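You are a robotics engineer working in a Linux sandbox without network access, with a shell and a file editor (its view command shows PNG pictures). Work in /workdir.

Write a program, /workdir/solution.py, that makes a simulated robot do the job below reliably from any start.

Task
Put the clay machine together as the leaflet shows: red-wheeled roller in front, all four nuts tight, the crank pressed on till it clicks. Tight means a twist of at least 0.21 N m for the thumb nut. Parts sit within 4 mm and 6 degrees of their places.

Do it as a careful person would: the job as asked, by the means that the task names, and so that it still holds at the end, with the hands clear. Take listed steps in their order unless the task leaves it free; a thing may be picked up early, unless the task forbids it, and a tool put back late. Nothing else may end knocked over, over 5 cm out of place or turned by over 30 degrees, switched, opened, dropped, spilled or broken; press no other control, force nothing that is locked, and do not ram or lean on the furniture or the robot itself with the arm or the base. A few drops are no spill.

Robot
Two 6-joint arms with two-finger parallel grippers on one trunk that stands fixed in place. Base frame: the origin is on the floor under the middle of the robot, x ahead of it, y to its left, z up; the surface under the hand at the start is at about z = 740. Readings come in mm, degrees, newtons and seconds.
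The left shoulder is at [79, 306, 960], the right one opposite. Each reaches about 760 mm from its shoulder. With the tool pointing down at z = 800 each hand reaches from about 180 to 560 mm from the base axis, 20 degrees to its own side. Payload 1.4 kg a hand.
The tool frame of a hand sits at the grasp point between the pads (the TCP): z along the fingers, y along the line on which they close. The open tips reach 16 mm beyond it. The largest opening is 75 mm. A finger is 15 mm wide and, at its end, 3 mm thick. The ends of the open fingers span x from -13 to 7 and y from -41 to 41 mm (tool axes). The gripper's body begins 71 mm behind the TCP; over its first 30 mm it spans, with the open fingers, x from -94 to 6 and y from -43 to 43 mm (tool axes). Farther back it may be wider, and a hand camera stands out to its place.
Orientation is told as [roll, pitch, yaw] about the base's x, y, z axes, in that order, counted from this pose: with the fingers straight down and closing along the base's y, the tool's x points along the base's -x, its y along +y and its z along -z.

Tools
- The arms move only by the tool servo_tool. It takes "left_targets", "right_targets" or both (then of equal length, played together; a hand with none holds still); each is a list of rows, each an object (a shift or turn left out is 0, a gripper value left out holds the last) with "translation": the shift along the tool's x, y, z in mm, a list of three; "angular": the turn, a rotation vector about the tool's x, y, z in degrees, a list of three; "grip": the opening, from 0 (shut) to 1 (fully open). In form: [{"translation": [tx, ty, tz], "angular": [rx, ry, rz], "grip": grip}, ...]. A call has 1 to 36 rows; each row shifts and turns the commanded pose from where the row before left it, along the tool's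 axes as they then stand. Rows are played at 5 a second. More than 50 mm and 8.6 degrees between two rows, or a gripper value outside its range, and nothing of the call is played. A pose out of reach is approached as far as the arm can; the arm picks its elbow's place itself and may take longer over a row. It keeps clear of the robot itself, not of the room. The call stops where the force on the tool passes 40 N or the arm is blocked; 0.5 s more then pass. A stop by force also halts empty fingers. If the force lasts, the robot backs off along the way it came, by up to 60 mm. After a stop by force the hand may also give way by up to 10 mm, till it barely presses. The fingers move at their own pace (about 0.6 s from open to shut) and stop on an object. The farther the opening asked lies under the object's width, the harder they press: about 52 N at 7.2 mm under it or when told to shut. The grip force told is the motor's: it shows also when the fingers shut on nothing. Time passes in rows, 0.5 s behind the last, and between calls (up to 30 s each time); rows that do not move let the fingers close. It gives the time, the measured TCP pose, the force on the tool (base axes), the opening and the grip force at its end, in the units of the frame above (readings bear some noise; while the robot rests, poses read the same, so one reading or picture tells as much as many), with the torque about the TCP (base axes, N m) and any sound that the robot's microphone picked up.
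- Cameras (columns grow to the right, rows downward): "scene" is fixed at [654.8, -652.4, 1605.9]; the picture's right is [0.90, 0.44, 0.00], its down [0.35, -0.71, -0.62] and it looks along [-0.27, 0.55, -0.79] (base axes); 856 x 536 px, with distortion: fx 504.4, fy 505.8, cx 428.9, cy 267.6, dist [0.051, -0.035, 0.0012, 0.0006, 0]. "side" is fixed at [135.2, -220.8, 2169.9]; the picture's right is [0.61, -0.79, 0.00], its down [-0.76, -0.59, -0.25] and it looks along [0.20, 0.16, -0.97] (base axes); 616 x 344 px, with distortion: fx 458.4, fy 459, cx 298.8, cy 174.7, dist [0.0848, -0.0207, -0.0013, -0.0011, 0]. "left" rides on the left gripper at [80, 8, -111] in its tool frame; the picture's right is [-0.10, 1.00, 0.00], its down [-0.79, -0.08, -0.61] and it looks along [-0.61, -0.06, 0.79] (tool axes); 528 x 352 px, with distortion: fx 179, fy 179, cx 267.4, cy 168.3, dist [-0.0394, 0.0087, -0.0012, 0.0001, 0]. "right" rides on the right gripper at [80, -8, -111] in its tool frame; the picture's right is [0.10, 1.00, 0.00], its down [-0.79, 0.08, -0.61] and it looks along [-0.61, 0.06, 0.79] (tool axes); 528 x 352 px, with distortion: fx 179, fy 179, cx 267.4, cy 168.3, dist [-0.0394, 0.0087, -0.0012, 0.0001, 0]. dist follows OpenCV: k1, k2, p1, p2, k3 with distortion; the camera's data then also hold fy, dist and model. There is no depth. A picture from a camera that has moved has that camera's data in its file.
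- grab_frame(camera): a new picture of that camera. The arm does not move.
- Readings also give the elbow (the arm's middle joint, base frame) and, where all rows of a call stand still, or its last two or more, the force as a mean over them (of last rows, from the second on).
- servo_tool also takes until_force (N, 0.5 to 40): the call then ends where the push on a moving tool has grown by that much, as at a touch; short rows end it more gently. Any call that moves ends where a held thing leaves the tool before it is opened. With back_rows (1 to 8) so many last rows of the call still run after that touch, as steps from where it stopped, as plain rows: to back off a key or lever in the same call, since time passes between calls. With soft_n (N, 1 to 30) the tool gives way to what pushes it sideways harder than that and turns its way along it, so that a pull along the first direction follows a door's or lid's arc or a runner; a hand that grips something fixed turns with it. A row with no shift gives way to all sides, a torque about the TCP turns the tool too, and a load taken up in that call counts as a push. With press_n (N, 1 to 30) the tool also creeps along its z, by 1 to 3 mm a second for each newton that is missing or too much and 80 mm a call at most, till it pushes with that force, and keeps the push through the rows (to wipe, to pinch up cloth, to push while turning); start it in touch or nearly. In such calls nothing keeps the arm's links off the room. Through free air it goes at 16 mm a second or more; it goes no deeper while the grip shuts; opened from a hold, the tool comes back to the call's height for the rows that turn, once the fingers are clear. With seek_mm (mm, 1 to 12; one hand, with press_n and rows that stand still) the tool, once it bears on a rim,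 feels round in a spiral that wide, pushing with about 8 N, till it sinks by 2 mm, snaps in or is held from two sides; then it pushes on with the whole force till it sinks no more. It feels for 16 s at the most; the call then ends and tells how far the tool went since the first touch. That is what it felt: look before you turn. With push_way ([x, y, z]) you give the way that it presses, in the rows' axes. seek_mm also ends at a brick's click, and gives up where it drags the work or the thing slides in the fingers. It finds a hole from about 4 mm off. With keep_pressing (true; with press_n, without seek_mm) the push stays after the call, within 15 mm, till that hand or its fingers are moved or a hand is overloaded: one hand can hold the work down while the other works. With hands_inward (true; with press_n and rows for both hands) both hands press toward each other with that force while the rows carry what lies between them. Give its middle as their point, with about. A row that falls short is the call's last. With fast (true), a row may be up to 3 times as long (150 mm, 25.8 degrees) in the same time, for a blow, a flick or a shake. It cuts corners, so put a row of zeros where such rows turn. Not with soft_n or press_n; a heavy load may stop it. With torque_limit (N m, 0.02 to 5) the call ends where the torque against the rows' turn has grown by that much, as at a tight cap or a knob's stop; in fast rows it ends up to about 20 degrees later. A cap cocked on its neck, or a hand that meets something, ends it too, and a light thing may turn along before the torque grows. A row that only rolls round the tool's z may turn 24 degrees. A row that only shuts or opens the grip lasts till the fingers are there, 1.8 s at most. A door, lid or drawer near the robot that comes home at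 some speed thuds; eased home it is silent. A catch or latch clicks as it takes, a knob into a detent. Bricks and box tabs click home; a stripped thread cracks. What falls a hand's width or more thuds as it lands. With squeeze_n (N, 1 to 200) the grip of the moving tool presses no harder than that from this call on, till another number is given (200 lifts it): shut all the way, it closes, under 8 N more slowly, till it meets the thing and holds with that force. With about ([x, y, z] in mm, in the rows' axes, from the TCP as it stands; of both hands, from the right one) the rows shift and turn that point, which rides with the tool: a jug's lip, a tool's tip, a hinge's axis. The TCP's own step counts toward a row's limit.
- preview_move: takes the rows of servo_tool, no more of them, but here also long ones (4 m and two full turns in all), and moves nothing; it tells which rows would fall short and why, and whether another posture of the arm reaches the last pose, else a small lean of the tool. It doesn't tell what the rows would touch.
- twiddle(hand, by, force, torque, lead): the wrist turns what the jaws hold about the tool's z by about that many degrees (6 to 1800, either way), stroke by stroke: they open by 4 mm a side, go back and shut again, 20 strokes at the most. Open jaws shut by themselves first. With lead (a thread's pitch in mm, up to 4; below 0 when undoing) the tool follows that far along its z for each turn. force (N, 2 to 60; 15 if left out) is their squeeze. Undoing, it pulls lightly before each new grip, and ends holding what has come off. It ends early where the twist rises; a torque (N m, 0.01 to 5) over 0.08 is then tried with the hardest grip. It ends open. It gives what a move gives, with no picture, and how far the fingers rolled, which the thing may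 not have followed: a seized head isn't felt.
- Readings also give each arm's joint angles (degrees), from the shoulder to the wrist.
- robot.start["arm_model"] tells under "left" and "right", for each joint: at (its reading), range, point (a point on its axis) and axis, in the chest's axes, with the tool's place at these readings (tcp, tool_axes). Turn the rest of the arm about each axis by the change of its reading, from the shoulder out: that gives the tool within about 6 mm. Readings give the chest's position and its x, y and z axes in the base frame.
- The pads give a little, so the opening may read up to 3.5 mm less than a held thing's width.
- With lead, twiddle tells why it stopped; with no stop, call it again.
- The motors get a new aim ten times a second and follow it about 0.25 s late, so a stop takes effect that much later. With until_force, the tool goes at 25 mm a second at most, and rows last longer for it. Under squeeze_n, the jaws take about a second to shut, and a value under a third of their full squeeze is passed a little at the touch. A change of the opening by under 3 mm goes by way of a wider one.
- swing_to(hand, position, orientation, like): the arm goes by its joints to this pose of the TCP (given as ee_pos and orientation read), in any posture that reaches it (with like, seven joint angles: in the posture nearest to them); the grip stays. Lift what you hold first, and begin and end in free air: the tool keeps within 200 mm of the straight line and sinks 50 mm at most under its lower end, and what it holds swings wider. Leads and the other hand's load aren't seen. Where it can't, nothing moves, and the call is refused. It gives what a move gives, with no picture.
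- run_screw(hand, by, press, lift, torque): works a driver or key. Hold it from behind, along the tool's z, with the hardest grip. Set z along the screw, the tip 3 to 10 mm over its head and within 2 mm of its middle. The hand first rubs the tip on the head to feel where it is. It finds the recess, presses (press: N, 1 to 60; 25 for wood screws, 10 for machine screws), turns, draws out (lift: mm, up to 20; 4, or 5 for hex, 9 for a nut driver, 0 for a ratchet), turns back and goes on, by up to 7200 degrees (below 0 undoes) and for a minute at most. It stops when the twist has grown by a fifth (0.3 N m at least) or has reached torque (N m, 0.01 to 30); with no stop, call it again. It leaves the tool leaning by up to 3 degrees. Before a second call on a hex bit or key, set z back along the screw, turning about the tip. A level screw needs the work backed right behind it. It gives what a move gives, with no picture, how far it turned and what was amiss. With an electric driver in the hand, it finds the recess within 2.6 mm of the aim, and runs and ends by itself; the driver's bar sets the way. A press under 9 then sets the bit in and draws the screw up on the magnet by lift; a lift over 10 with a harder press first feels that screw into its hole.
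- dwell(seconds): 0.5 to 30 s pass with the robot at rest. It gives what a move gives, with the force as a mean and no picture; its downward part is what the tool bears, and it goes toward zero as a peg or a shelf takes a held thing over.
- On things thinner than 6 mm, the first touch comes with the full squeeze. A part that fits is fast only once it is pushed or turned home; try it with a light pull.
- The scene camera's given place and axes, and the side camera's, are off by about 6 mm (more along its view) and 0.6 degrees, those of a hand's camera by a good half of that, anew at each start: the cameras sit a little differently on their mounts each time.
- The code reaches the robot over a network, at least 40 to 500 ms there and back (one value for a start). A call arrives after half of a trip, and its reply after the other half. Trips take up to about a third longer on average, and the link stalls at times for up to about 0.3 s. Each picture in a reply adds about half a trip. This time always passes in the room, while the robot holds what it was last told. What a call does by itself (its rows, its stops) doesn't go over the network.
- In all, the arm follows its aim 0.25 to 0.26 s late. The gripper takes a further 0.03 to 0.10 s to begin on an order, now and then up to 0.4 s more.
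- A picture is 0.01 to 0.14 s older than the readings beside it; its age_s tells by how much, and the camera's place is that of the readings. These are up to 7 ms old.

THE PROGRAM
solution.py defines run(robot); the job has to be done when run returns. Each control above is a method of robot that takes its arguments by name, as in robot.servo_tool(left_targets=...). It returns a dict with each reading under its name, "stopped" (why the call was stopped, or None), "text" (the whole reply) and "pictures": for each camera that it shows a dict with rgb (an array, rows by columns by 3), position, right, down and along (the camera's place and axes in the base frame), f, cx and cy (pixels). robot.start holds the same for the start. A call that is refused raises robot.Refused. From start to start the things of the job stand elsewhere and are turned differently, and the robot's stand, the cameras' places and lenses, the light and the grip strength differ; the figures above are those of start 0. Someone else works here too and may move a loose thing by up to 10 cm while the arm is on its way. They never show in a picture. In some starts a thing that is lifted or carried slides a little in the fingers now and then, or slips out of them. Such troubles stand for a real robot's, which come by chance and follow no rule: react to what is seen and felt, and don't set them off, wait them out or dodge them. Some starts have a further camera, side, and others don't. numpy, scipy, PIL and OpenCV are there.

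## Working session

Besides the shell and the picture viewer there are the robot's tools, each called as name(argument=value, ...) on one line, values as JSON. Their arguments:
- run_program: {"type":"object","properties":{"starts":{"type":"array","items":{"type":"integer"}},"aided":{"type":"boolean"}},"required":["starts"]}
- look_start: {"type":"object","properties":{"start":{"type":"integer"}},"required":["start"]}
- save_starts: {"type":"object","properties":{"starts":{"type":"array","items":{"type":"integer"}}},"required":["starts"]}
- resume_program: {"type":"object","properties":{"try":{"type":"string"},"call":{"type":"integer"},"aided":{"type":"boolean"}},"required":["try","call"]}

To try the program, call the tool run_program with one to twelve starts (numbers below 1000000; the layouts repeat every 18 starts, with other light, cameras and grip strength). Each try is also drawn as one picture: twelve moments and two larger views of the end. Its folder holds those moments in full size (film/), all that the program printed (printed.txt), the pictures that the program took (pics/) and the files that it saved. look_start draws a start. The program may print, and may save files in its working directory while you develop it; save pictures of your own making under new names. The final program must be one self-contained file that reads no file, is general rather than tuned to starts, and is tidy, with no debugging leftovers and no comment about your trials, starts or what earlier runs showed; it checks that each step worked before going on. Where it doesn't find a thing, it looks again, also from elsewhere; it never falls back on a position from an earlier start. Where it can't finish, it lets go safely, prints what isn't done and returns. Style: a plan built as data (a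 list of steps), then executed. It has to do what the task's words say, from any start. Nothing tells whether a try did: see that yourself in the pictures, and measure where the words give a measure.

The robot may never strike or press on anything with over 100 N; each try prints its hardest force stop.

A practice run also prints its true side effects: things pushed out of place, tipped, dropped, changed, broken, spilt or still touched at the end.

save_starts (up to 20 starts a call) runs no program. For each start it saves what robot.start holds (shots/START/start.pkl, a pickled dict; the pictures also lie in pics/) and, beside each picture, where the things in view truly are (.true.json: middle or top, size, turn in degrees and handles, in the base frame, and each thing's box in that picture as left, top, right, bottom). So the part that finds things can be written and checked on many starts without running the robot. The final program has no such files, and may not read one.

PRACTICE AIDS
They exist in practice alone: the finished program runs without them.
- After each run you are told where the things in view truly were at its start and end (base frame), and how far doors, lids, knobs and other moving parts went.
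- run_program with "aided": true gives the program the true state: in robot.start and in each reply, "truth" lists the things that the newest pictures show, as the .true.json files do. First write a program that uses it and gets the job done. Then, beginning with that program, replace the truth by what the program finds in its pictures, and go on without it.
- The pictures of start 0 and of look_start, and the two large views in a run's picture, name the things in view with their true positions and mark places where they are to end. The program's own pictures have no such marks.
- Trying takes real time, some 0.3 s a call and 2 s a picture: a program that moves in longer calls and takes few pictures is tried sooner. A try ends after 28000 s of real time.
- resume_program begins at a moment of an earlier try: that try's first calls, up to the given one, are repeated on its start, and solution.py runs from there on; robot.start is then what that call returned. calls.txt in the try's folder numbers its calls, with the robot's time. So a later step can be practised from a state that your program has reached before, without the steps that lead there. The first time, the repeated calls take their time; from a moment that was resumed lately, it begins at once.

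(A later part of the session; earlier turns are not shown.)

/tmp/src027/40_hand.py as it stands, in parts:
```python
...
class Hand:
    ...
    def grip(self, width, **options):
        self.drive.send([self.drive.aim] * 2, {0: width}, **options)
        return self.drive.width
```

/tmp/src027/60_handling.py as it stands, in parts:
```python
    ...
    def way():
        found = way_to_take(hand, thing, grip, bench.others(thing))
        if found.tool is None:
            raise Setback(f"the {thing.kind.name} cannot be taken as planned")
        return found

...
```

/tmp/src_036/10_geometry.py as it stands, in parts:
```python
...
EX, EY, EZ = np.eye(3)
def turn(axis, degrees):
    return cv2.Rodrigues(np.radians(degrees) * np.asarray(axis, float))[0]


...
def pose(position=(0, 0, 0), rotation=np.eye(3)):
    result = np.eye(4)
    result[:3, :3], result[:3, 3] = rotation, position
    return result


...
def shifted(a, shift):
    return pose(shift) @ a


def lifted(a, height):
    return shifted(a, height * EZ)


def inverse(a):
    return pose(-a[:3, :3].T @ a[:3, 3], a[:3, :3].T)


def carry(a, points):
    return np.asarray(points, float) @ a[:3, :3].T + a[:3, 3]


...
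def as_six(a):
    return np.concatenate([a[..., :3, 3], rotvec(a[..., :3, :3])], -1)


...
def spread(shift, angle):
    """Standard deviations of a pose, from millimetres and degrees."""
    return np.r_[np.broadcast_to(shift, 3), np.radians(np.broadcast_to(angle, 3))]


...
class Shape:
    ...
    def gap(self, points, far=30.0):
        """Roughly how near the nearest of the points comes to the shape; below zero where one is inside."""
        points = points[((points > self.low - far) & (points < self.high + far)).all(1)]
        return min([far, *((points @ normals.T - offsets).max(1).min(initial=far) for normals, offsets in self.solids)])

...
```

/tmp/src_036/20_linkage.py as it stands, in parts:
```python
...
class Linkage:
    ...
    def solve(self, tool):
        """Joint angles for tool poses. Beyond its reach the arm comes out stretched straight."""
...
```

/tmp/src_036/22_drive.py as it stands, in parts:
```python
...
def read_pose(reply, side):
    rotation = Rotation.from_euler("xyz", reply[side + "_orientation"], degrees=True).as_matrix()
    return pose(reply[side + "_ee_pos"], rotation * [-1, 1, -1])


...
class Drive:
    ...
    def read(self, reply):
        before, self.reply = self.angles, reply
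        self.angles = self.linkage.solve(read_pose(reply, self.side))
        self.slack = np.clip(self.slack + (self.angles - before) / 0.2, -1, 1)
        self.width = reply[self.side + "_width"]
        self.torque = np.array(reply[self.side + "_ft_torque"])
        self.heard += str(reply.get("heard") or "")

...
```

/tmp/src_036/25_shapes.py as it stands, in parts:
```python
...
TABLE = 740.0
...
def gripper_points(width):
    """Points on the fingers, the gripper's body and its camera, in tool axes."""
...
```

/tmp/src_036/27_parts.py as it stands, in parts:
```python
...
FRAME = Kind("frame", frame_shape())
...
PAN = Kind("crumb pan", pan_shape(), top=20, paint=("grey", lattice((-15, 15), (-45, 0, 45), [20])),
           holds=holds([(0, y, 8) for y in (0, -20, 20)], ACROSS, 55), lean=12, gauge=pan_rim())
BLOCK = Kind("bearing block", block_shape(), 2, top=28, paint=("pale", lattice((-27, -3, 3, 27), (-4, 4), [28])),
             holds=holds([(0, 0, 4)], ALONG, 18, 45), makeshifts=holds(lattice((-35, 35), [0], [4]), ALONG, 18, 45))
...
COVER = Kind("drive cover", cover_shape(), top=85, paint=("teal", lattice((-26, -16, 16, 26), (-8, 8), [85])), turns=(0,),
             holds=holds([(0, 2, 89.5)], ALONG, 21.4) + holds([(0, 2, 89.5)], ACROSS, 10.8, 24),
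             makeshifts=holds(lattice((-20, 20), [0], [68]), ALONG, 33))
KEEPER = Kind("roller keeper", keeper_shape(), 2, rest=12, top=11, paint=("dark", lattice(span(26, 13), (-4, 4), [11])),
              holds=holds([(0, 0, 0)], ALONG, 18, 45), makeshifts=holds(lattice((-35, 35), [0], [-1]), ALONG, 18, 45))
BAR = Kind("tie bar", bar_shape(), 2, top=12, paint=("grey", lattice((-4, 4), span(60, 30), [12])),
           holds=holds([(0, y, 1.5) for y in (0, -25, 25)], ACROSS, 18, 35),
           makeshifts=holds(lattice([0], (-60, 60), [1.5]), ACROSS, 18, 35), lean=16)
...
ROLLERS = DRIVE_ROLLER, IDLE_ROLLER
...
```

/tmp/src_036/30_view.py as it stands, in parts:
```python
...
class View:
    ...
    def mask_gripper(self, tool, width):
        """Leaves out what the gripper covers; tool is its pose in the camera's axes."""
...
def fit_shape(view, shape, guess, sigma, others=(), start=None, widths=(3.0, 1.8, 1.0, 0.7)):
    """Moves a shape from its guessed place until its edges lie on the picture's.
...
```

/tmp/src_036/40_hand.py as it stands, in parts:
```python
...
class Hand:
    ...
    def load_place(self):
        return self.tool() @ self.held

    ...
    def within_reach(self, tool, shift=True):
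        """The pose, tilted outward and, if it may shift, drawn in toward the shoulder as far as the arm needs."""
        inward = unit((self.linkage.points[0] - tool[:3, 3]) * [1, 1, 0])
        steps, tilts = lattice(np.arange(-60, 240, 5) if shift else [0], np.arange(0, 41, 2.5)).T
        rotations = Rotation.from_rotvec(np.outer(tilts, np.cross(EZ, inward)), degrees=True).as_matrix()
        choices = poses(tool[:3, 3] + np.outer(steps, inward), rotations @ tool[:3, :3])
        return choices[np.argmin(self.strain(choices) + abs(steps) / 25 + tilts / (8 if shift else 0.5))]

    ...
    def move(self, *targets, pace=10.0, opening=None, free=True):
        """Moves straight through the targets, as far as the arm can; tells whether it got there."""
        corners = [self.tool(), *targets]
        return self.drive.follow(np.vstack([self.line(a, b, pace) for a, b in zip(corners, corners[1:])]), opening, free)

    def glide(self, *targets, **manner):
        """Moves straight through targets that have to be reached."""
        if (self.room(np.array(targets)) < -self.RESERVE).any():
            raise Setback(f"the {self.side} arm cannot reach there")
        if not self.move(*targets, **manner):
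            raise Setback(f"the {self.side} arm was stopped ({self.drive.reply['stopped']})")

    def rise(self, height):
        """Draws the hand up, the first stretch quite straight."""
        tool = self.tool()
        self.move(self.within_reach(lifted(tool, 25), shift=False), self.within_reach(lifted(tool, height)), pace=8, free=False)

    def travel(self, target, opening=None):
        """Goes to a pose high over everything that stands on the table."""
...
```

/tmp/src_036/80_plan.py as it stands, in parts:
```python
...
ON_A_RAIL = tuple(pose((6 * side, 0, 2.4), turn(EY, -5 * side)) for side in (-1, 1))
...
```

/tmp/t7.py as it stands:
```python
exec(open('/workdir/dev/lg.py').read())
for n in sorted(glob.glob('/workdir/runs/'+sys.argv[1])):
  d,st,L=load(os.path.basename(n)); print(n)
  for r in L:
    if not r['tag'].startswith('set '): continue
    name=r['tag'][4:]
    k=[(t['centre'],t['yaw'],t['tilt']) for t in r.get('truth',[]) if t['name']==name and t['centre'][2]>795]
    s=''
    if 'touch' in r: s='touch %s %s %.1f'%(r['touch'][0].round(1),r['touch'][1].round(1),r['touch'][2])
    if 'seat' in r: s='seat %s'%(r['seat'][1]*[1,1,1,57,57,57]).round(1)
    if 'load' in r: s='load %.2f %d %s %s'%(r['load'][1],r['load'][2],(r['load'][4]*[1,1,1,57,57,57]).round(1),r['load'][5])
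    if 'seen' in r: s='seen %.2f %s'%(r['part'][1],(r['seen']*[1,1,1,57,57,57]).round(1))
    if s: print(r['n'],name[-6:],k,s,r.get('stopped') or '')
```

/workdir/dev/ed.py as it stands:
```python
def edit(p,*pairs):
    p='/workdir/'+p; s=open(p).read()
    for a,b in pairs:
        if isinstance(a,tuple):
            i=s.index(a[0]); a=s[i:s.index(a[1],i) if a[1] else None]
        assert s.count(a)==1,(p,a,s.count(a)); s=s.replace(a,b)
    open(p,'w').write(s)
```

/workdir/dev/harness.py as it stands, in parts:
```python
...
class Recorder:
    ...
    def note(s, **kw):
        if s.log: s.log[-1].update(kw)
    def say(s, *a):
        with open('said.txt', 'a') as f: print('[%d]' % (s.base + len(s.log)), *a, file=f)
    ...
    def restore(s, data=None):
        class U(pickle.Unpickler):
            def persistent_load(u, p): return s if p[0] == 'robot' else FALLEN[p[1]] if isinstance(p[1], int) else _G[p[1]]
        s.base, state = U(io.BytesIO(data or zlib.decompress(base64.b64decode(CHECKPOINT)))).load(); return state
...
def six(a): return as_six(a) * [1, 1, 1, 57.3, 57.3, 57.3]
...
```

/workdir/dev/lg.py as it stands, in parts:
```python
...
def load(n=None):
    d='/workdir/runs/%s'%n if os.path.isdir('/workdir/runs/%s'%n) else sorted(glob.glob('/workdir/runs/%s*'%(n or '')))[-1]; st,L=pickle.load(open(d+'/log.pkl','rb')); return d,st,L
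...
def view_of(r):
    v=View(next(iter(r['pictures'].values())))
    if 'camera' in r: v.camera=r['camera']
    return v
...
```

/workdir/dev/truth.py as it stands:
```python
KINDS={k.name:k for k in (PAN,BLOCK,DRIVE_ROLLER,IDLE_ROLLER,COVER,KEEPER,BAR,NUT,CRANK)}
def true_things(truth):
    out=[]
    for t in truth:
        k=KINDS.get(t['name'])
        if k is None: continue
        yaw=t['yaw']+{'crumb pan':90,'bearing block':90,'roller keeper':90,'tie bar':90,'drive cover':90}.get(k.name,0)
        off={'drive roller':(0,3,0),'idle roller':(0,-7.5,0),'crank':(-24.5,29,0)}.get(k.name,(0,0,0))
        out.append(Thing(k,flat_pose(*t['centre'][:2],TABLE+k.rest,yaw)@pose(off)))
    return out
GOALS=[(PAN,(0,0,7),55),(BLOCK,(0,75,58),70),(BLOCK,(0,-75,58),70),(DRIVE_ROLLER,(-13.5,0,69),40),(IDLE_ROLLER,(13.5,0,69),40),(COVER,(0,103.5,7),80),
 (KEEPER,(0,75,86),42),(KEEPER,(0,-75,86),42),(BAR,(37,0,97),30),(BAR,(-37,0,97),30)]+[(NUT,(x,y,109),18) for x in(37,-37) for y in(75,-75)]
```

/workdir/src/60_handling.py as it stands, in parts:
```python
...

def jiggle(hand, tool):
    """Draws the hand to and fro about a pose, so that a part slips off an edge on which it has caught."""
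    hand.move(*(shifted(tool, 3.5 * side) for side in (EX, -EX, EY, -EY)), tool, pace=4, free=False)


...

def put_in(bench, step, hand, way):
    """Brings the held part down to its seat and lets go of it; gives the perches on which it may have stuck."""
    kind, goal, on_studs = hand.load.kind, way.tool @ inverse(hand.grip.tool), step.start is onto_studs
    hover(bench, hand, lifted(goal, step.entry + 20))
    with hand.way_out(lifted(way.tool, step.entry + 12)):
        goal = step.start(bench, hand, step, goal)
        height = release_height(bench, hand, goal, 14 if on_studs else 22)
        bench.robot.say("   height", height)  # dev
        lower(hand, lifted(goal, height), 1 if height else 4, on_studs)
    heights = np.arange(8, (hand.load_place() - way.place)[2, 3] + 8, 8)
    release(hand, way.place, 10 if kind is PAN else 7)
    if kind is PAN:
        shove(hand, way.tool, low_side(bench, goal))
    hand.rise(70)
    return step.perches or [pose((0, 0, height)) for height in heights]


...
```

```bash
cd /workdir; cat > /tmp/e1.py <<'E'
exec(open('/workdir/dev/ed.py').read())
edit('src/60_handling.py',
(("def jiggle(", "def put_in("), '''def jiggle(hand, reach, azimuth=0.0):
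    """Draws the hand to and fro while it presses lightly, so that a part slips off an edge on which it has caught."""
    tool, sides = hand.tool(), np.array([EX, -EX, EY, -EY]) @ turn(EZ, azimuth)
    hand.move(*(shifted(tool, reach * (side - 0.4 * EZ)) for side in sides), lifted(tool, -10), pace=4, free=False)


def lower(hand, goal, press, on_studs=False):
    """Slides the held part down to its goal in stages, easing off where it binds; aims press mm below it."""
    stalls = 0
    while (left := (hand.load_place() - goal)[2, 3]) > 1.5:
        caught = on_studs and left > 4.5
        if stalls >= (5 if caught else 3):
            break
        if caught and stalls:
            goal = shifted(goal, (hand.load_place() - goal)[:3, 3] * (0.7, 0.7, 0))
            jiggle(hand, 10, 45 * (stalls - 1))
        else:
            heights = [left + 5] * bool(stalls) + [max(left - 18, -press)]
            hand.glide(*(lifted(goal, height) @ inverse(hand.held) for height in heights), pace=5, free=False)
        stalls = stalls + 1 if left - (hand.load_place() - goal)[2, 3] < min(3.5, left / 2) else 0
        hand.robot.note(seat=(goal[2, 3] - TABLE, as_six(inverse(goal) @ hand.load_place())))  # dev
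        hand.robot.say("   lower", stalls, six(inverse(goal) @ hand.load_place())) if stalls and caught else None  # dev


def press_down(hand, kind, way, height):
    """Works a part that sticks at a height on its studs loose, and pushes it down with the shut fingertips."""
    tool = lifted(way.tool, kind.top - hand.grip.spot[2])
    hand.travel(hand.within_reach(lifted(tool, height + 15)), opening=4)
    hand.move(lifted(tool, height - 6), pace=4, free=False)
    jiggle(hand, 6)
    hand.move(lifted(tool, -3), pace=3, free=False)
    hand.rise(70)


'''))
E
python /tmp/e1.py; python /tmp/t7.py '036_start51[57]' | grep " pan \|runs" | cut -c1-150; sed -i "s/and t\['centre'\]\[2\]>795/and t['centre'][2]>(755 if 'pan' in name else 795)/" /tmp/t7.py;  python /tmp/t7.py '036_start5*' > /tmp/t7.txt; grep " pan .*seen\|runs" /tmp/t7.txt | cut -c1-150; grep -A12 "rear tie bar on" runs/036_start504/said.txt | cut -c1-120
```

```text
/workdir/runs/036_start515
52 mb pan [([508.0, 141.0, 830.0], -90.0, 0)] load 0.70 94 [-0.3 -0.6  0.8 -0.1  0.3 -0.6] False 
53 mb pan [([506.0, 141.0, 800.0], -90.0, 0)] touch [0 0] [ 0.7 -0.4  1. ] 0.0 
54 mb pan [] seat [ 0.9 -0.2 19.8 -0.  -0.2 -0.1] 
55 mb pan [] seat [-0.2 -0.3  2.   0.   0.1  0. ] 
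56 mb pan [] seat [ 1.1 -0.4 -0.6 -0.1 -0.3 -0.1] 
59 mb pan [] touch [-1. -0.] [ 6.8 -0.6 -1.5] 0.0 
62 mb pan [] seen 0.70 [ 3.3 -0.5 -0.  -0.4 -6.1  0.2] 
66 mb pan [] seen 0.73 [-3.8  0.9  3.  -1.2  3.9 -0.6] 
69 mb pan [] seen 0.75 [ 2.8 -0.2  0.8 -0.6 -6.7 -0.2] 
79 mb pan [([508.0, 138.0, 823.0], -89.0, 3)] load 0.66 99 [ 1.1 -2.2 -4.1  1.1 -1.9  1.3] True 
80 mb pan [([504.0, 142.0, 798.0], -91.0, 2)] touch [0 0] [-0.1  1.  -1.6] 0.0 
81 mb pan [] seat [ 0.5  0.9 15.4  0.2 -0.1 -0. ] 
82 mb pan [] seat [-0.2  0.7  0.  -0.  -0.2  0. ] 
85 mb pan [] touch [-1. -0.] [ 6.5  1.6 -2.5] 0.0 
88 mb pan [] seen 0.68 [0.5 0.6 2.2 1.  0.3 0.4] 
/workdir/runs/036_start517
50 mb pan [([509.0, -62.0, 833.0], 90.0, 1)] load 0.65 92 [-0.2  0.8  1.5  0.9  0.9 -0.4] True 
51 mb pan [([516.0, -60.0, 802.0], 90.0, 1)] touch [0 0] [1.9 0.8 2. ] 0.0 
52 mb pan [] seat [-1.5 -0.4 21.3 -0.   0.3 -0. ] 
53 mb pan [] seat [-2.5 -0.9  6.  -0.2  0.7 -0. ] 
54 mb pan [] seat [-0.9 -0.7 -0.8 -0.1  0.5  0. ] 
57 mb pan [] touch [ 1. -0.] [-7.4  1.3 -1.2] 0.0 
60 mb pan [] seen 0.61 [ 4.  -1.2 -3.  -0.6 -6.6  0.3] 
63 mb pan [] seen 0.79 [ 1.   0.9  3.7  0.8  1.2 -0.1] 
66 mb pan [] seen 0.78 [ 4.  -0.6  1.7 -0.7 -3.3  0.4] 
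76 mb pan [([510.0, -61.0, 826.0], 90.0, 4)] load 0.48 95 [-0.6  0.  -0.8  0.3  1.  -0.5] False 
77 mb pan [([514.0, -60.0, 799.0], 90.0, 3)] touch [0 0] [-1.   0.5  0.4] 0.0 
78 mb pan [] seat [-0.1 -1.  19.9  0.1 -0.  -0. ] 
79 mb pan [] seat [-0.5 -0.8  2.2  0.  -0.  -0. ] 
80 mb pan [] seat [-1.  -0.5 -0.8 -0.1  0.2 -0.1] 
83 mb pan [] touch [ 1. -0.] [-7.7 -1.  -0.3] 0.0 
86 mb pan [] seen 0.66 [ 0.5 -0.5 -2.3 -0.8 -0.3  0. ] 
/workdir/runs/036_start504
59 mb pan [([560.0, -112.0, 758.0], 90.0, 0)] seen 0.85 [ 0.2  0.4  1.1  0.8 -0.3 -0.2] 
/workdir/runs/036_start505
60 mb pan [([561.0, -111.0, 758.0], -90.0, 0)] seen 0.77 [-0.5  0.4  1.6  0.  -0.5 -0.1] 
/workdir/runs/036_start507
47 mb pan [([402.0, 461.0, 758.0], 135.0, 0)] seen 0.67 [0.8 1.1 2.9 0.9 0.3 0.2] 
/workdir/runs/036_start509
59 mb pan [([561.0, -12.0, 758.0], -90.0, 0)] seen 0.80 [-0.4  0.6  1.2  0.5 -0.2  0.1] 
/workdir/runs/036_start510
60 mb pan [([511.0, -110.0, 758.0], 90.0, 0)] seen 0.78 [-0.7  1.7  1.2  0.8 -0.1 -0.1] 
/workdir/runs/036_start511
60 mb pan [([511.0, -11.0, 758.0], -90.0, 0)] seen 0.81 [-0.4 -0.2  1.   0.5 -0.5  0. ] 
/workdir/runs/036_start512
61 mb pan [([559.0, -110.0, 758.0], 90.0, 0)] seen 0.80 [ 1.1  0.5  2.4  0.  -0.2  0. ] 
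/workdir/runs/036_start513
60 mb pan [([561.0, -159.0, 758.0], -90.0, 0)] seen 0.76 [-0.5  1.3  1.4  0.6 -0.4  0.1] 
/workdir/runs/036_start514
67 mb pan [([511.0, 40.0, 758.0], 90.0, 0)] seen 0.81 [0.6 0.5 2.4 0.1 0.4 0.1] 
/workdir/runs/036_start515
62 mb pan [([511.0, 141.0, 758.0], -90.0, 0)] seen 0.70 [ 3.3 -0.5 -0.  -0.4 -6.1  0.2] 
66 mb pan [([511.0, 141.0, 758.0], -90.0, 0)] seen 0.73 [-3.8  0.9  3.  -1.2  3.9 -0.6] 
69 mb pan [([511.0, 141.0, 758.0], -90.0, 0)] seen 0.75 [ 2.8 -0.2  0.8 -0.6 -6.7 -0.2] 
88 mb pan [([511.0, 141.0, 758.0], -90.0, 0)] seen 0.68 [0.5 0.6 2.2 1.  0.3 0.4] 
/workdir/runs/036_start517
60 mb pan [([509.0, -60.0, 758.0], 90.0, 0)] seen 0.61 [ 4.  -1.2 -3.  -0.6 -6.6  0.3] 
63 mb pan [([509.0, -60.0, 758.0], 90.0, 0)] seen 0.79 [ 1.   0.9  3.7  0.8  1.2 -0.1] 
66 mb pan [([509.0, -60.0, 758.0], 90.0, 0)] seen 0.78 [ 4.  -0.6  1.7 -0.7 -3.3  0.4] 
86 mb pan [([509.0, -60.0, 758.0], 90.0, 0)] seen 0.66 [ 0.5 -0.5 -2.3 -0.8 -0.3  0. ] 
/workdir/runs/036_start521
60 mb pan [([561.0, -62.0, 758.0], 90.0, 0)] seen 0.82 [-0.8 -0.   1.1  0.4  0.1  0.2] 
[298] set the rear tie bar on tie bar right cost 4.0 az -90 pitch 37.5 [0.  0.  1.5] None
[313]    height 0
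[314]    lower 1 [-3.15 -0.49 15.   -0.23  0.7   0.04]
[315]    lower 2 [-3.33 -0.28 15.79 -0.24  0.3  -0.06]
[316]    lower 3 [-3.16 -0.2  14.61 -0.26  0.46 -0.08]
[317]    lower 4 [-3.39  0.35 15.31 -0.19  0.06 -0.07]
[318]    lower 5 [-3.07 -0.06 14.47 -0.26  0.44 -0.08]
[319]    lower 6 [-3.29 -0.04 15.27 -0.14  0.31 -0.05]
[320]    lower 7 [-3.23 -0.27 14.25 -0.38  0.5  -0.06]
[324]    seen 0.76 132 [ 0.2   0.17  0.38 -0.45 -0.07 -0.14]
[324] checkpoint 10 call 324
[324] set the front tie bar on tie bar right cost 0.1 az -90 pitch 22.5 [0.  0.  1.5] None
[336]    height 0
```

```bash
cd /workdir; awk '/start511/{f=1} /start512/{f=0} f' /tmp/t7.txt | awk '$1>619 && $1<850' | sed -E 's/\(\[[0-9.]+, [-0-9.]+, 860.0\], [-0-9.]+, 0\),? ?//g' | cut -c1-150; awk '/start510/{f=1} /start511/{f=0} f' /tmp/t7.txt | awk '$1>240 && $1<310' | sed -E 's/\(\[[0-9.]+, -3[0-9.]+, 828.0\], [-0-9.]+, 0\),? ?//g' | cut -c1-150
```

```text
630 mb nut [([548.0, -85.0, 897.0], -173.0, 3), ] load 0.50 57 [ 1.   0.  -1.9 -0.  -1.7  0.1] True 
631 mb nut [([547.0, -85.0, 886.0], -173.0, 1), ] touch [0. 0.] [ 1.6 -1.1 11.5] 0.0 
632 mb nut [([545.0, -84.0, 883.0], -173.0, 1), ] touch [-0.4  0.4] [0.2 0.6 7.9] 0.1 
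633 mb nut [([545.0, -84.0, 880.0], -173.0, 1), ] touch [-1.6  0.8] [-0.6  0.8  4.4] -0.0 
634 mb nut [([543.0, -82.0, 876.0], -173.0, 1), ] touch [-2.4  1.2] [-3.4  2.1  1.2] -0.0 
636 mb nut [([542.0, -82.0, 876.0], -173.0, 1), ] load 0.46 59 [ 0.  -0.  -0.  -0.  -0.1 -0. ] False 
637 mb nut [([545.0, -84.0, 881.0], -173.0, 1), ] touch [-0.4 -0.8] [-0.2 -0.3  6.1] 0.1 
638 mb nut [([545.0, -84.0, 880.0], -173.0, 1), ] touch [-2.   1.2] [-1.7  0.8  5.5] 0.1 
639 mb nut [([544.0, -84.0, 880.0], -173.0, 1), ] touch [ 2.8 -1.6] [ 0.7 -0.9  5.8] -0.1 
659 mb nut [([548.0, -85.0, 898.0], -174.0, 3), ] load 0.53 57 [ 1.3 -0.1 -2.3 -0.  -2.  -0.2] True 
660 mb nut [([547.0, -84.0, 887.0], -174.0, 0), ] touch [0. 0.] [ 2.1 -1.4 10.1] 0.2 
661 mb nut [([544.0, -83.0, 879.0], -174.0, 1), ] touch [-0.4  0.4] [-1.   0.9  3.9] 0.0 
662 mb nut [([546.0, -85.0, 884.0], -174.0, 0), ] touch [ 0.4 -0.4] [ 1.4 -1.   9.1] 0.1 
663 mb nut [([545.0, -84.0, 882.0], -174.0, 1), ] touch [0. 0.] [ 1.2 -0.4  7.2] 0.0 
665 mb nut [([545.0, -83.0, 882.0], -174.0, 1), ] load 0.47 56 [-0.  -0.1 -0.1 -0.  -0.  -0. ] False 
666 mb nut [([545.0, -84.0, 881.0], -174.0, 1), ] touch [-0.4  0. ] [-0.5  0.7  5.9] -0.0 
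667 mb nut [([544.0, -82.0, 877.0], -174.0, 1), ] touch [-2.8  1.6] [-2.4  2.2  1.7] -0.1 
668 mb nut [([545.0, -85.0, 883.0], -174.0, 0), ] touch [-0.8 -0.8] [-0.8 -1.4  7.2] 0.1 
669 mb nut [([543.0, -84.0, 876.0], -174.0, 1), ] touch [-2.8  0.8] [-3.4  1.   0.7] -0.2 
671 mb nut [([542.0, -83.0, 876.0], -174.0, 1), ] load 0.45 56 [-0.  -0.1 -0.1 -0.  -0.  -0. ] False 
710 mb nut [([547.0, -86.0, 894.0], -144.0, 1), ] load 0.63 52 [ 0.1  0.   0.2 -0.  -0.1  0. ] False 
711 mb nut [([547.0, -85.0, 868.0], -144.0, 0), ] touch [0. 0.] [-0.6  0.  -6. ] -0.1 
712 mb nut [([547.0, -85.0, 867.0], -144.0, 0), ] seat [ 0.8  0.2  0.9 -0.2 -0.1 -0.1] 
716 mb nut [([547.0, -85.0, 867.0], -144.0, 0), ] seen 0.77 [-0.2  0.6  0.9  0.3 -0.4 -0. ] 
824 mb nut [([475.0, -85.0, 896.0], -128.0, 1), ] load 0.53 55 [ 3.3 -0.1 -1.1  0.  -6.8 -0.3] True 
844 mb nut [([475.0, -85.0, 896.0], -127.0, 1), ] load 0.49 58 [ 0.6  0.  -1.8  0.1 -1.3  0. ] True 
845 mb nut [([478.0, -88.0, 876.0], -127.0, 1), ] touch [0. 0.] [ 4.1 -1.5  0.6] 0.3 
846 mb nut [([473.0, -85.0, 869.0], -128.0, 1), ] touch [0. 0.] [-0.3  0.9 -6.5] -0.2 
244 keeper [([511.0, -185.0, 883.0], 91.0, 5)] load 0.67 91 [ 0.  -0.3 -0.1 -0.3  0.1  0.4] False 
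245 keeper [([511.0, -185.0, 855.0], 90.0, 6)] touch [0. 0.] [ 0.6 -0.2 -9.8] -0.1 
246 keeper [([509.0, -185.0, 836.0], 90.0, 5)] seat [-1.5  0.5  9.9 -0.2  0.8  0. ] 
247 keeper [([511.0, -185.0, 835.0], 90.0, 5)] seat [ 0.1  0.4  7.8 -0.1  0.2 -0. ] 
248 keeper [([511.0, -185.0, 835.0], 90.0, 5)] seat [-0.3  0.2  7.7  0.2 -0.1 -0. ] 
249 keeper [([511.0, -185.0, 835.0], 90.0, 5)] seat [-0.5  0.7  7.3  0.1  0.2 -0. ] 
250 keeper [([511.0, -185.0, 835.0], 90.0, 5)] seat [-0.4  0.3  7.5  0.1  0.  -0. ] 
251 keeper [([511.0, -185.0, 835.0], 90.0, 5)] seat [-0.2  0.1  7.2  0.1  0.1 -0. ] 
252 keeper [([511.0, -185.0, 835.0], 90.0, 5)] seat [-0.3  0.5  7.5  0.  -0.1  0.1] 
253 keeper [([511.0, -185.0, 835.0], 90.0, 5)] seat [ 0.   0.2  7.4 -0.1  0.2  0.1] 
257 keeper [([511.0, -184.0, 835.0], 90.0, 7)] seen 0.62 [-2.   0.3  3.7 -1.6 -1.7 -0.1] 
264 keeper [([510.0, -184.0, 834.0], 90.0, 7)] seen 0.73 [-0.4  0.1  7.3 -0.3 -2.6  0. ] 
267 keeper [([510.0, -184.0, 834.0], 90.0, 7)] seen 0.64 [-0.   0.1  6.   2.2 -2.1  0.9] 
270 keeper [([510.0, -184.0, 834.0], 90.0, 7)] seen 0.63 [ 0.4  0.4  5.2  2.2 -2.  -0.2] 
278 keeper [([510.0, -186.0, 886.0], 90.0, 3)] load 0.68 94 [-0.2  0.1 -0.2  0.1 -0.3 -0. ] False 
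279 keeper [([511.0, -186.0, 858.0], 90.0, 3)] touch [0. 0.] [ 0.8 -0.7 -9. ] 0.0 
280 keeper [([511.0, -186.0, 851.0], 90.0, 1)] seat [ 0.4 -0.4 21.6 -0.  -0.2 -0.1] 
281 keeper [([511.0, -185.0, 850.0], 90.0, 0)] seat [ 0.6 -0.2 20.3  0.1 -0.5 -0. ] 
282 keeper [([511.0, -186.0, 851.0], 90.0, 1)] seat [-0.3  1.  21.   0.  -0.3  0.1] 
283 keeper [([511.0, -186.0, 850.0], 90.0, 1)] seat [ 0.2 -0.  20.4  0.2 -0.4  0.1] 
284 keeper [([511.0, -186.0, 851.0], 90.0, 1)] seat [-0.6  0.9 21.1  0.2 -0.2  0.2] 
285 keeper [([511.0, -186.0, 850.0], 90.0, 1)] seat [-0.2  0.5 20.4  0.1 -0.3  0.1] 
286 keeper [([511.0, -186.0, 851.0], 90.0, 1)] seat [-0.1  0.4 21.4  0.1 -0.2  0.2] 
287 keeper [([511.0, -186.0, 850.0], 90.0, 0)] seat [ 0.1 -0.1 20.4  0.1 -0.4  0.1] 
291 keeper [([511.0, -186.0, 850.0], 90.0, 0)] seen 0.82 [ 0.7 -1.2 23.1  0.1  0.2 -0.1] 
294 keeper [([511.0, -186.0, 850.0], 90.0, 0)] seen 0.67 [ 1.4 -0.6 21.5 -0.2 -0.8 -0.2] 
297 keeper [([511.0, -186.0, 850.0], 90.0, 0)] seen 0.64 [ 0.9 -0.3 23.   1.5  0.2  0. ] 
304 keeper [([510.0, -185.0, 828.0], 90.0, 0)] seen 0.81 [ 0.3  0.8  0.8  0.1 -0.1 -0.2] 
```

```bash
cd /workdir; cat > /tmp/t8.py <<'E'
exec(open('/workdir/dev/lg.py').read())
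def ck(d,i): return Recorder(Rb).restore(open(d+'/ck_%s.pkl'%i,'rb').read())[0]
for n in sorted(glob.glob('/workdir/runs/'+sys.argv[1])):
  if not os.path.exists(n+'/log.pkl'): continue
  d,st,L=load(os.path.basename(n)); print(n[-12:])
  try: b=ck(d,1); be=ck(d,'end')
  except Exception as e: print(e); continue
  for r in L:
    if 'seen' not in r: continue
    name=r['part'][0]
    if name not in ('crumb pan','roller keeper'): continue
    v=view_of(r); v.mask_gripper(r['mount'],next(x for x in L[:r['n']-1][::-1] if 'left_width' in x)[r['args']['camera']+'_width'])
    o=r['seen']; seat=r['part'][3]@inverse(pose(o[:3],Rotation.from_rotvec(o[3:]).as_matrix()))
    T=[t for t in r.get('truth',[]) if t['name']==name]; t=min(T,key=lambda t:np.linalg.norm(t['centre']-seat[:3,3])) if T else None
    back=inverse(v.camera)
    if name=='crumb pan':
        k=PAN; P=ON_A_RAIL; sc=[(FRAME.shape,back@b.frame.place)]
    else:
        if t and t['centre'][2]>845: continue
        k=KEEPER; P=[pose((0,0,6),turn(EY,7*s)) for s in (-1,1)]; sc=[(x.kind.shape,back@x.place) for x in be.things if x.kind in (FRAME,PAN,BLOCK,COVER,*ROLLERS)]
    F=[fit_shape(v,k.gauge,back@seat@p,spread([1.5,1.5,5],[2,2,1.5]),sc) for p in (np.eye(4),*P)]
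    print('  ',r['n'],name[-6:],t and (t['centre'][2],t['tilt']),' '.join('%.2f/%.0f'%(f.score,f.support) for f in F),'ratio %.2f'%(max(f.support for f in F[1:])/F[0].support),six(inverse(back@seat)@F[0].place).round(1))
E
(python /tmp/t8.py '036_start50*'; python /tmp/t8.py '029*') > /tmp/a.txt 2>&1 & python /tmp/t8.py '036_start5[12]*' > /tmp/b.txt 2>&1; wait; cat /tmp/a.txt /tmp/b.txt; grep " pan .*touch \[ *-*1" /tmp/t7.txt | cut -c1-120; sed -n '/^class Fit/,/^def sweep/p' src/30_view.py
```

```text
036_start504
   59 mb pan (758.0, 0) 0.85/65 0.54/33 0.49/29 ratio 0.51 [ 0.2  0.4  1.1  0.8 -0.3 -0.2]
   254 keeper (828.0, 0) 0.70/52 0.60/44 0.67/46 ratio 0.88 [-0.6  0.2  2.4  0.3 -0.1  0.3]
   298 keeper (828.0, 0) 0.77/68 0.67/57 0.76/59 ratio 0.86 [-0.6 -0.4  2.5  0.2  0.6  0.1]
036_start505
   60 mb pan (758.0, 0) 0.77/55 0.52/32 0.36/16 ratio 0.57 [-0.5  0.4  1.6  0.  -0.5 -0.1]
   243 keeper (828.0, 0) 0.64/54 0.63/47 0.57/46 ratio 0.88 [ 0.   0.6  0.3 -0.   0.4 -0. ]
   301 keeper (828.0, 0) 0.76/62 0.71/53 0.68/51 ratio 0.85 [ 0.3  0.1 -0.3  0.7 -0.6 -0.4]
036_start507
   47 mb pan (758.0, 0) 0.67/49 0.39/20 0.42/24 ratio 0.49 [0.8 1.1 2.9 0.9 0.3 0.2]
   210 keeper (828.0, 0) 0.52/35 0.46/33 0.51/33 ratio 0.94 [ 0.4 -0.2 -0.9  0.3 -0.2  0.8]
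   235 keeper (828.0, 0) 0.69/50 0.51/40 0.53/34 ratio 0.81 [ 1.1  0.2 -0.8  0.1 -0.1 -0.3]
036_start509
   59 mb pan (758.0, 0) 0.80/60 0.49/29 0.46/25 ratio 0.48 [-0.4  0.6  1.2  0.5 -0.2  0.1]
   233 keeper (828.0, 0) 0.64/60 0.52/44 0.65/47 ratio 0.78 [-0.5 -0.1  1.6  0.8  0.1 -0.2]
   279 keeper (828.0, 0) 0.71/61 0.61/41 0.61/43 ratio 0.70 [ 0.5 -0.1  0.1 -0.1 -0.3 -0.1]
029_start113
   41 mb pan (761.0, 5) 0.59/40 0.86/68 0.40/20 ratio 1.70 [ 0.2  0.7  2.4 -0.3  0.2 -0.1]
   57 mb pan (761.0, 5) 0.62/44 0.74/56 0.39/20 ratio 1.29 [ 0.6  0.5  2.4 -1.3 -0.  -0.3]
   73 mb pan (786.0, 22) 0.47/28 0.38/20 0.29/10 ratio 0.70 [ 1.  -0.3 -6.2 -1.2  0.5 -0.2]
029_start116
   43 mb pan (760.0, 5) 0.82/70 0.55/39 0.37/19 ratio 0.56 [-0.9 -0.9  3.9  0.2 -0.5  0.6]
   57 mb pan (761.0, 5) 0.61/44 0.70/54 0.35/17 ratio 1.23 [-0.7  0.3  2.9  0.   0.2 -1.6]
   71 mb pan (761.0, 6) 0.63/48 0.65/49 0.35/16 ratio 1.02 [ 0.1  0.1  3.8  0.3 -0.1 -0. ]
036_start510
   60 mb pan (758.0, 0) 0.78/61 0.52/34 0.45/26 ratio 0.55 [-0.7  1.7  1.2  0.8 -0.2 -0.1]
   230 keeper (828.0, 0) 0.58/44 0.47/35 0.58/38 ratio 0.86 [-0.4  0.1  0.8  0.1 -0.4 -0.2]
   257 keeper (835.0, 7) 0.62/57 0.65/60 0.65/54 ratio 1.05 [-2.   0.3  3.7 -1.7 -1.8 -0.1]
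   264 keeper (834.0, 7) 0.73/69 0.66/60 0.68/57 ratio 0.87 [-0.4  0.1  7.3 -0.3 -2.6  0. ]
   267 keeper (834.0, 7) 0.64/68 0.65/64 0.60/61 ratio 0.95 [-0.   0.1  6.   2.3 -2.1  0.9]
   270 keeper (834.0, 7) 0.63/66 0.63/63 0.55/50 ratio 0.95 [ 0.4  0.4  5.2  2.3 -2.  -0.2]
   304 keeper (828.0, 0) 0.81/73 0.74/64 0.71/58 ratio 0.87 [ 0.3  0.8  0.8  0.1 -0.1 -0.2]
036_start511
   60 mb pan (758.0, 0) 0.81/61 0.55/34 0.48/28 ratio 0.57 [-0.4 -0.2  1.   0.5 -0.5  0. ]
   258 keeper (828.0, 0) 0.55/46 0.50/41 0.50/35 ratio 0.89 [ 0.9 -0.1 -0.2 -0.  -0.5  0. ]
   302 keeper (828.0, 0) 0.81/75 0.71/62 0.72/59 ratio 0.83 [ 0.3 -0.4  1.2 -0.1  0.3 -0.1]
036_start512
   61 mb pan (758.0, 0) 0.80/62 0.45/27 0.60/40 ratio 0.65 [ 1.1  0.5  2.4  0.  -0.3  0. ]
   277 keeper (828.0, 0) 0.62/48 0.52/34 0.52/36 ratio 0.74 [-0.2 -0.7 -0.1 -0.8  0.7 -0. ]
   323 keeper (828.0, 0) 0.73/61 0.65/51 0.68/54 ratio 0.88 [-0.  -0.2 -0.8 -0.1 -0.6  0. ]
036_start513
   60 mb pan (758.0, 0) 0.76/60 0.55/38 0.29/10 ratio 0.63 [-0.5  1.3  1.4  0.6 -0.4  0.1]
   291 keeper (828.0, 0) 0.58/49 0.47/37 0.53/36 ratio 0.76 [-0.2  0.4  0.3 -0.8 -0.5  0.1]
   324 keeper (828.0, 0) 0.70/62 0.57/45 0.61/43 ratio 0.72 [ 0.1  0.5  0.7 -0.4 -0.2  0. ]
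036_start514
   67 mb pan (758.0, 0) 0.81/65 0.46/29 0.48/30 ratio 0.46 [0.6 0.5 2.4 0.1 0.4 0.1]
   246 keeper (828.0, 0) 0.67/61 0.59/51 0.65/48 ratio 0.83 [ 0.2 -0.2  0.1 -0.2 -0.1 -0.2]
   283 keeper (828.0, 0) 0.75/74 0.64/59 0.67/48 ratio 0.80 [-0.4 -0.4  0.5  1.   0.2  0.1]
036_start515
   62 mb pan (758.0, 0) 0.71/53 0.44/25 0.70/52 ratio 0.98 [0.8 1.  2.5 1.  0.1 0.2]
   66 mb pan (758.0, 0) 0.77/78 0.73/72 0.64/60 ratio 0.92 [-1.   1.2 -0.5  0.7  1.7  0.4]
   69 mb pan (758.0, 0) 0.79/61 0.56/39 0.75/59 ratio 0.96 [-0.2 -1.  -2.1 -0.6  1.5 -0.4]
   88 mb pan (758.0, 0) 0.68/49 0.44/25 0.55/36 ratio 0.74 [0.5 0.6 2.2 1.  0.3 0.4]
   213 keeper (828.0, 0) 0.63/53 0.55/44 0.56/37 ratio 0.84 [-0.2  0.7  0.5  0.6 -0.7 -0.3]
   233 keeper (828.0, 0) 0.69/64 0.58/44 0.60/43 ratio 0.70 [ 0.7 -0.   0.5  0.5 -0.2  0. ]
036_start517
   60 mb pan (758.0, 0) 0.64/46 0.50/33 0.61/44 ratio 0.95 [ 0.2  0.1 -2.1 -0.9 -0.   0. ]
   63 mb pan (758.0, 0) 0.79/60 0.45/28 0.58/38 ratio 0.63 [ 1.   0.9  3.7  0.8  1.2 -0.1]
   66 mb pan (758.0, 0) 0.79/80 0.59/53 0.78/79 ratio 0.99 [ 0.1 -0.6  0.8 -0.1 -1.   0.1]
   86 mb pan (758.0, 0) 0.66/48 0.52/35 0.61/44 ratio 0.90 [ 0.5 -0.5 -2.3 -0.8 -0.3  0. ]
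   238 keeper (828.0, 0) 0.66/59 0.55/44 0.61/45 ratio 0.76 [0.1 0.1 1.8 0.6 0.2 0.2]
   271 keeper (828.0, 0) 0.80/67 0.71/52 0.61/42 ratio 0.77 [ 0.7  0.9  0.6 -0.7 -0.3 -0.2]
036_start521
   60 mb pan (758.0, 0) 0.82/54 0.46/22 0.39/17 ratio 0.41 [-0.8 -0.   1.1  0.4  0.1  0.2]
   193 keeper (828.0, 0) 0.66/59 0.58/53 0.58/38 ratio 0.90 [-0.9  0.3  1.   0.6 -0.3  0.1]
   280 keeper (828.0, 0) 0.77/66 0.71/56 0.69/56 ratio 0.85 [ 0.4 -0.1 -0.4  0.2 -0.4 -0.3]
56 mb pan [([561.0, -112.0, 759.0], 90.0, 1)] touch [-1.  0.] [ 7.2 -0.3  0.2] 0.0 
57 mb pan [([561.0, -111.0, 759.0], -90.0, 2)] touch [-1. -0.] [7.6 0.9 2.1] 0.0 
56 mb pan [([561.0, -12.0, 758.0], -90.0, 1)] touch [-1. -0.] [5.7 2.4 1.4] 0.0 
57 mb pan [([511.0, -110.0, 758.0], 90.0, 0)] touch [-1. -0.] [6.3 1.4 1.2] 0.0 
57 mb pan [([511.0, -11.0, 758.0], -90.0, 1)] touch [-1. -0.] [7.4 0.5 2. ] 0.0 
58 mb pan [([559.0, -110.0, 760.0], 90.0, 4)] touch [1. 0.] [-6.7  0.   0.3] 0.0 
57 mb pan [([561.0, -159.0, 759.0], -90.0, 2)] touch [-1. -0.] [6.9 2.6 1.9] 0.0 
64 mb pan [([511.0, 40.0, 758.0], 90.0, 0)] touch [-1.  0.] [ 7.1 -2.4 -0.6] 0.0 
59 mb pan [([511.0, 141.0, 758.0], -90.0, 0)] touch [-1. -0.] [ 6.8 -0.6 -1.5] 0.0 
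85 mb pan [([511.0, 141.0, 758.0], -90.0, 0)] touch [-1. -0.] [ 6.5  1.6 -2.5] 0.0 
57 mb pan [([508.0, -60.0, 760.0], 90.0, 5)] touch [ 1. -0.] [-7.4  1.3 -1.2] 0.0 
83 mb pan [([509.0, -60.0, 759.0], 90.0, 3)] touch [ 1. -0.] [-7.7 -1.  -0.3] 0.0 
57 mb pan [([561.0, -62.0, 759.0], 90.0, 2)] touch [-1. -0.] [7.3 2.2 2.1] 0.0 
class Fit:
    """A shape's place in the camera's axes, with its covariance and how well the edges agree."""

    def __init__(self, place, covariance=np.eye(6) * 1e6, score=0.0, count=0):
        self.place, self.covariance, self.score, self.count = place, covariance, score, count
        self.support = (score - 0.2) * count


def match_edges(view, points, tangents, place, reach):
    """Measures the picture's edges near the given ones, and how these move with the pose."""
    seen = carry(place, points)
    pixels = view.project(seen)
    normals = view.normals(seen, tangents @ place[:3, :3].T)
    slope = np.stack([((view.project(seen + 0.1 * axis) - pixels) * normals).sum(1) for axis in place[:3, :3].T], 1)
    jacobian = 10 * np.c_[slope, np.cross(points, slope)]
    return (jacobian, *view.edge_peaks(pixels, normals, reach))


def best_peaks(offsets, strengths, predicted, width):
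    misses = offsets - predicted[:, None]
    weights = strengths / (1 + (misses / width) ** 2) ** 2
    rows, pick = np.arange(len(offsets)), weights.argmax(1)
    return offsets[rows, pick], weights[rows, pick]


def fit_shape(view, shape, guess, sigma, others=(), start=None, widths=(3.0, 1.8, 1.0, 0.7)):
    """Moves a shape from its guessed place until its edges lie on the picture's.

    sigma is how far the guess may be off: six deviations in the shape's axes, or a covariance.
    """
    prior = np.linalg.inv(np.diag(sigma ** 2) if np.ndim(sigma) == 1 else sigma)
    place = guess if start is None else start
    for width in widths:
        points, tangents = view.visible_edges(shape, place, others)
        if len(points) < 12:
            return Fit(guess)
        jacobian, offsets, strengths = match_edges(view, points, tangents, place, np.ceil(2 * width + 1))
        drift, step = as_six(inverse(guess) @ place), np.zeros(6)
        trust = 1 / (0.6 + 0.5 * width) ** 2
        for _ in range(6):
            found, weights = best_peaks(offsets, strengths, jacobian @ step, width)
            information = trust * (jacobian.T * weights) @ jacobian + prior
            step = np.linalg.solve(information, trust * jacobian.T @ (weights * found) - prior @ drift)
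        place = place @ nudge(step)
    score = best_peaks(offsets, strengths, jacobian @ step, 1.2)[1].mean()
    return Fit(place, np.linalg.inv(information), score, len(points))


def thin_out(count, most):
    return np.linspace(0, count - 1, min(count, most)).astype(int)


def in_lots(function, stack, size=300):
    return np.concatenate([function(stack[first:first + size]) for first in range(0, len(stack), size)])


def sweep(view, shape, guess, reach, roll, others=(), keep=4):
```

```bash
cd /workdir; cat > /tmp/t9.py <<'E'
exec(open('/workdir/dev/lg.py').read())
def ck(d,i): return Recorder(Rb).restore(open(d+'/ck_%s.pkl'%i,'rb').read())[0]
for n in ('504','505','509','521'):
  d,st,L=load('036_start'+n); b=ck(d,10); hand=b.hands[-1]
  R=[r for r in L if r['tag']=='set tie bar' and 'seat' in r]
  for r in R[:3]:
    q=hand.linkage.solve(read_pose(r,'right')); T=hand.calibration.tool(q); G=gripper_points(18); P=carry(T,G)
    gaps=sorted((round(o.gap(P),1),o.kind.name) for o in b.things if o.kind is not BAR)[:2]
    o=min((o for o in b.things if o.kind is not BAR),key=lambda o:o.gap(P)); i=np.argmin([o.gap(p[None]) for p in P])
    print(n,r['n'],(r['seat'][1]*[1,1,1,57,57,57]).round(1),[(t['centre'],t['tilt']) for t in r['truth'] if t['name']=='tie bar' and t['centre'][2]>800],q.round(),gaps,G[i],r['right_contact_force'],r['right_ft_torque'])
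E
python /tmp/t9.py
```

```text
504 314 [-3.1 -0.5 15.  -0.2  0.7  0. ] [([597.0, -111.0, 863.0], 13)] [ 14.  56.  51.  52.  57. -76.] [(30.0, 'bearing block'), (30.0, 'bearing block')] [ 4.5 -9.  16. ] [6.8, -0.2, 6.3] [-0.2, 0.05, 0.07]
504 315 [-3.3 -0.3 15.8 -0.2  0.3 -0.1] [([597.0, -110.0, 863.0], 12)] [ 14.  56.  50.  53.  57. -75.] [(30.0, 'bearing block'), (30.0, 'bearing block')] [ 4.5 -9.  16. ] [-9.2, -2.0, -2.2] [-0.12, 0.01, 0.08]
504 316 [-3.2 -0.2 14.6 -0.3  0.5 -0.1] [([597.0, -110.0, 862.0], 12)] [ 14.  56.  50.  53.  57. -75.] [(30.0, 'bearing block'), (30.0, 'bearing block')] [ 4.5 -9.  16. ] [6.4, -0.7, 6.2] [-0.2, 0.08, 0.17]
505 315 [ 2.7  0.6 14.2  0.3 -0.1 -0. ] [([597.0, -110.0, 862.0], 12)] [ 13.  59.  45.  57.  57. -73.] [(30.0, 'bearing block'), (30.0, 'bearing block')] [ 4.5 -9.  16. ] [0.6, -0.9, 4.1] [-0.2, 0.06, 0.14]
505 316 [ 3.1  0.3 15.1  0.2  0.  -0.1] [([597.0, -110.0, 863.0], 12)] [ 13.  59.  44.  57.  57. -73.] [(30.0, 'bearing block'), (30.0, 'bearing block')] [ 4.5 -9.  16. ] [-7.7, -1.8, -0.7] [-0.16, 0.11, 0.06]
505 317 [ 2.8  0.3 14.3  0.4 -0.4 -0.1] [([597.0, -110.0, 863.0], 13)] [ 13.  58.  46.  56.  57. -73.] [(30.0, 'bearing block'), (30.0, 'bearing block')] [ 4.5 -9.  16. ] [2.9, 0.1, 4.4] [-0.22, 0.15, 0.11]
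509 293 [-4.5 -1.3 15.3 -0.7  0.7 -0.1] [([596.0, -11.0, 864.0], 14)] [ 22.  60.  47.  42.  53. -65.] [(30.0, 'bearing block'), (30.0, 'bearing block')] [ 4.5 -9.  16. ] [5.6, 0.2, 4.4] [-0.17, 0.04, 0.02]
509 294 [-4.8 -1.2 14.8 -0.7  0.8 -0.1] [([596.0, -10.0, 864.0], 15)] [ 22.  60.  47.  42.  53. -65.] [(30.0, 'bearing block'), (30.0, 'bearing block')] [ 4.5 -9.  16. ] [-9.1, -3.4, 2.7] [-0.17, 0.05, 0.01]
509 295 [-3.9 -1.1 16.2 -0.5  0.2 -0.1] [([597.0, -10.0, 864.0], 14)] [ 22.  61.  45.  43.  53. -65.] [(30.0, 'bearing block'), (30.0, 'bearing block')] [ 4.5 -9.  16. ] [-2.4, -0.7, 1.1] [-0.01, 0.04, 0.05]
521 293 [ 3.   0.9 14.3  0.3 -0.3  0.2] [([597.0, -60.0, 863.0], 12)] [ 16.  55.  55.  42.  49. -67.] [(30.0, 'bearing block'), (30.0, 'bearing block')] [ 4.5 -9.  16. ] [-0.9, -0.6, 3.8] [-0.21, 0.07, 0.11]
521 294 [ 3.6  0.5 15.5  0.1 -0.1  0.1] [([597.0, -60.0, 863.0], 12)] [ 16.  55.  54.  43.  50. -66.] [(30.0, 'bearing block'), (30.0, 'bearing block')] [ 4.5 -9.  16. ] [-2.6, -0.8, 1.6] [-0.18, 0.16, 0.21]
521 295 [ 2.6  0.7 13.9  0.5 -0.3  0.1] [([597.0, -60.0, 862.0], 12)] [ 16.  54.  56.  42.  49. -67.] [(30.0, 'bearing block'), (30.0, 'bearing block')] [ 4.5 -9.  16. ] [5.4, -0.3, 5.6] [-0.27, 0.11, 0.12]
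```

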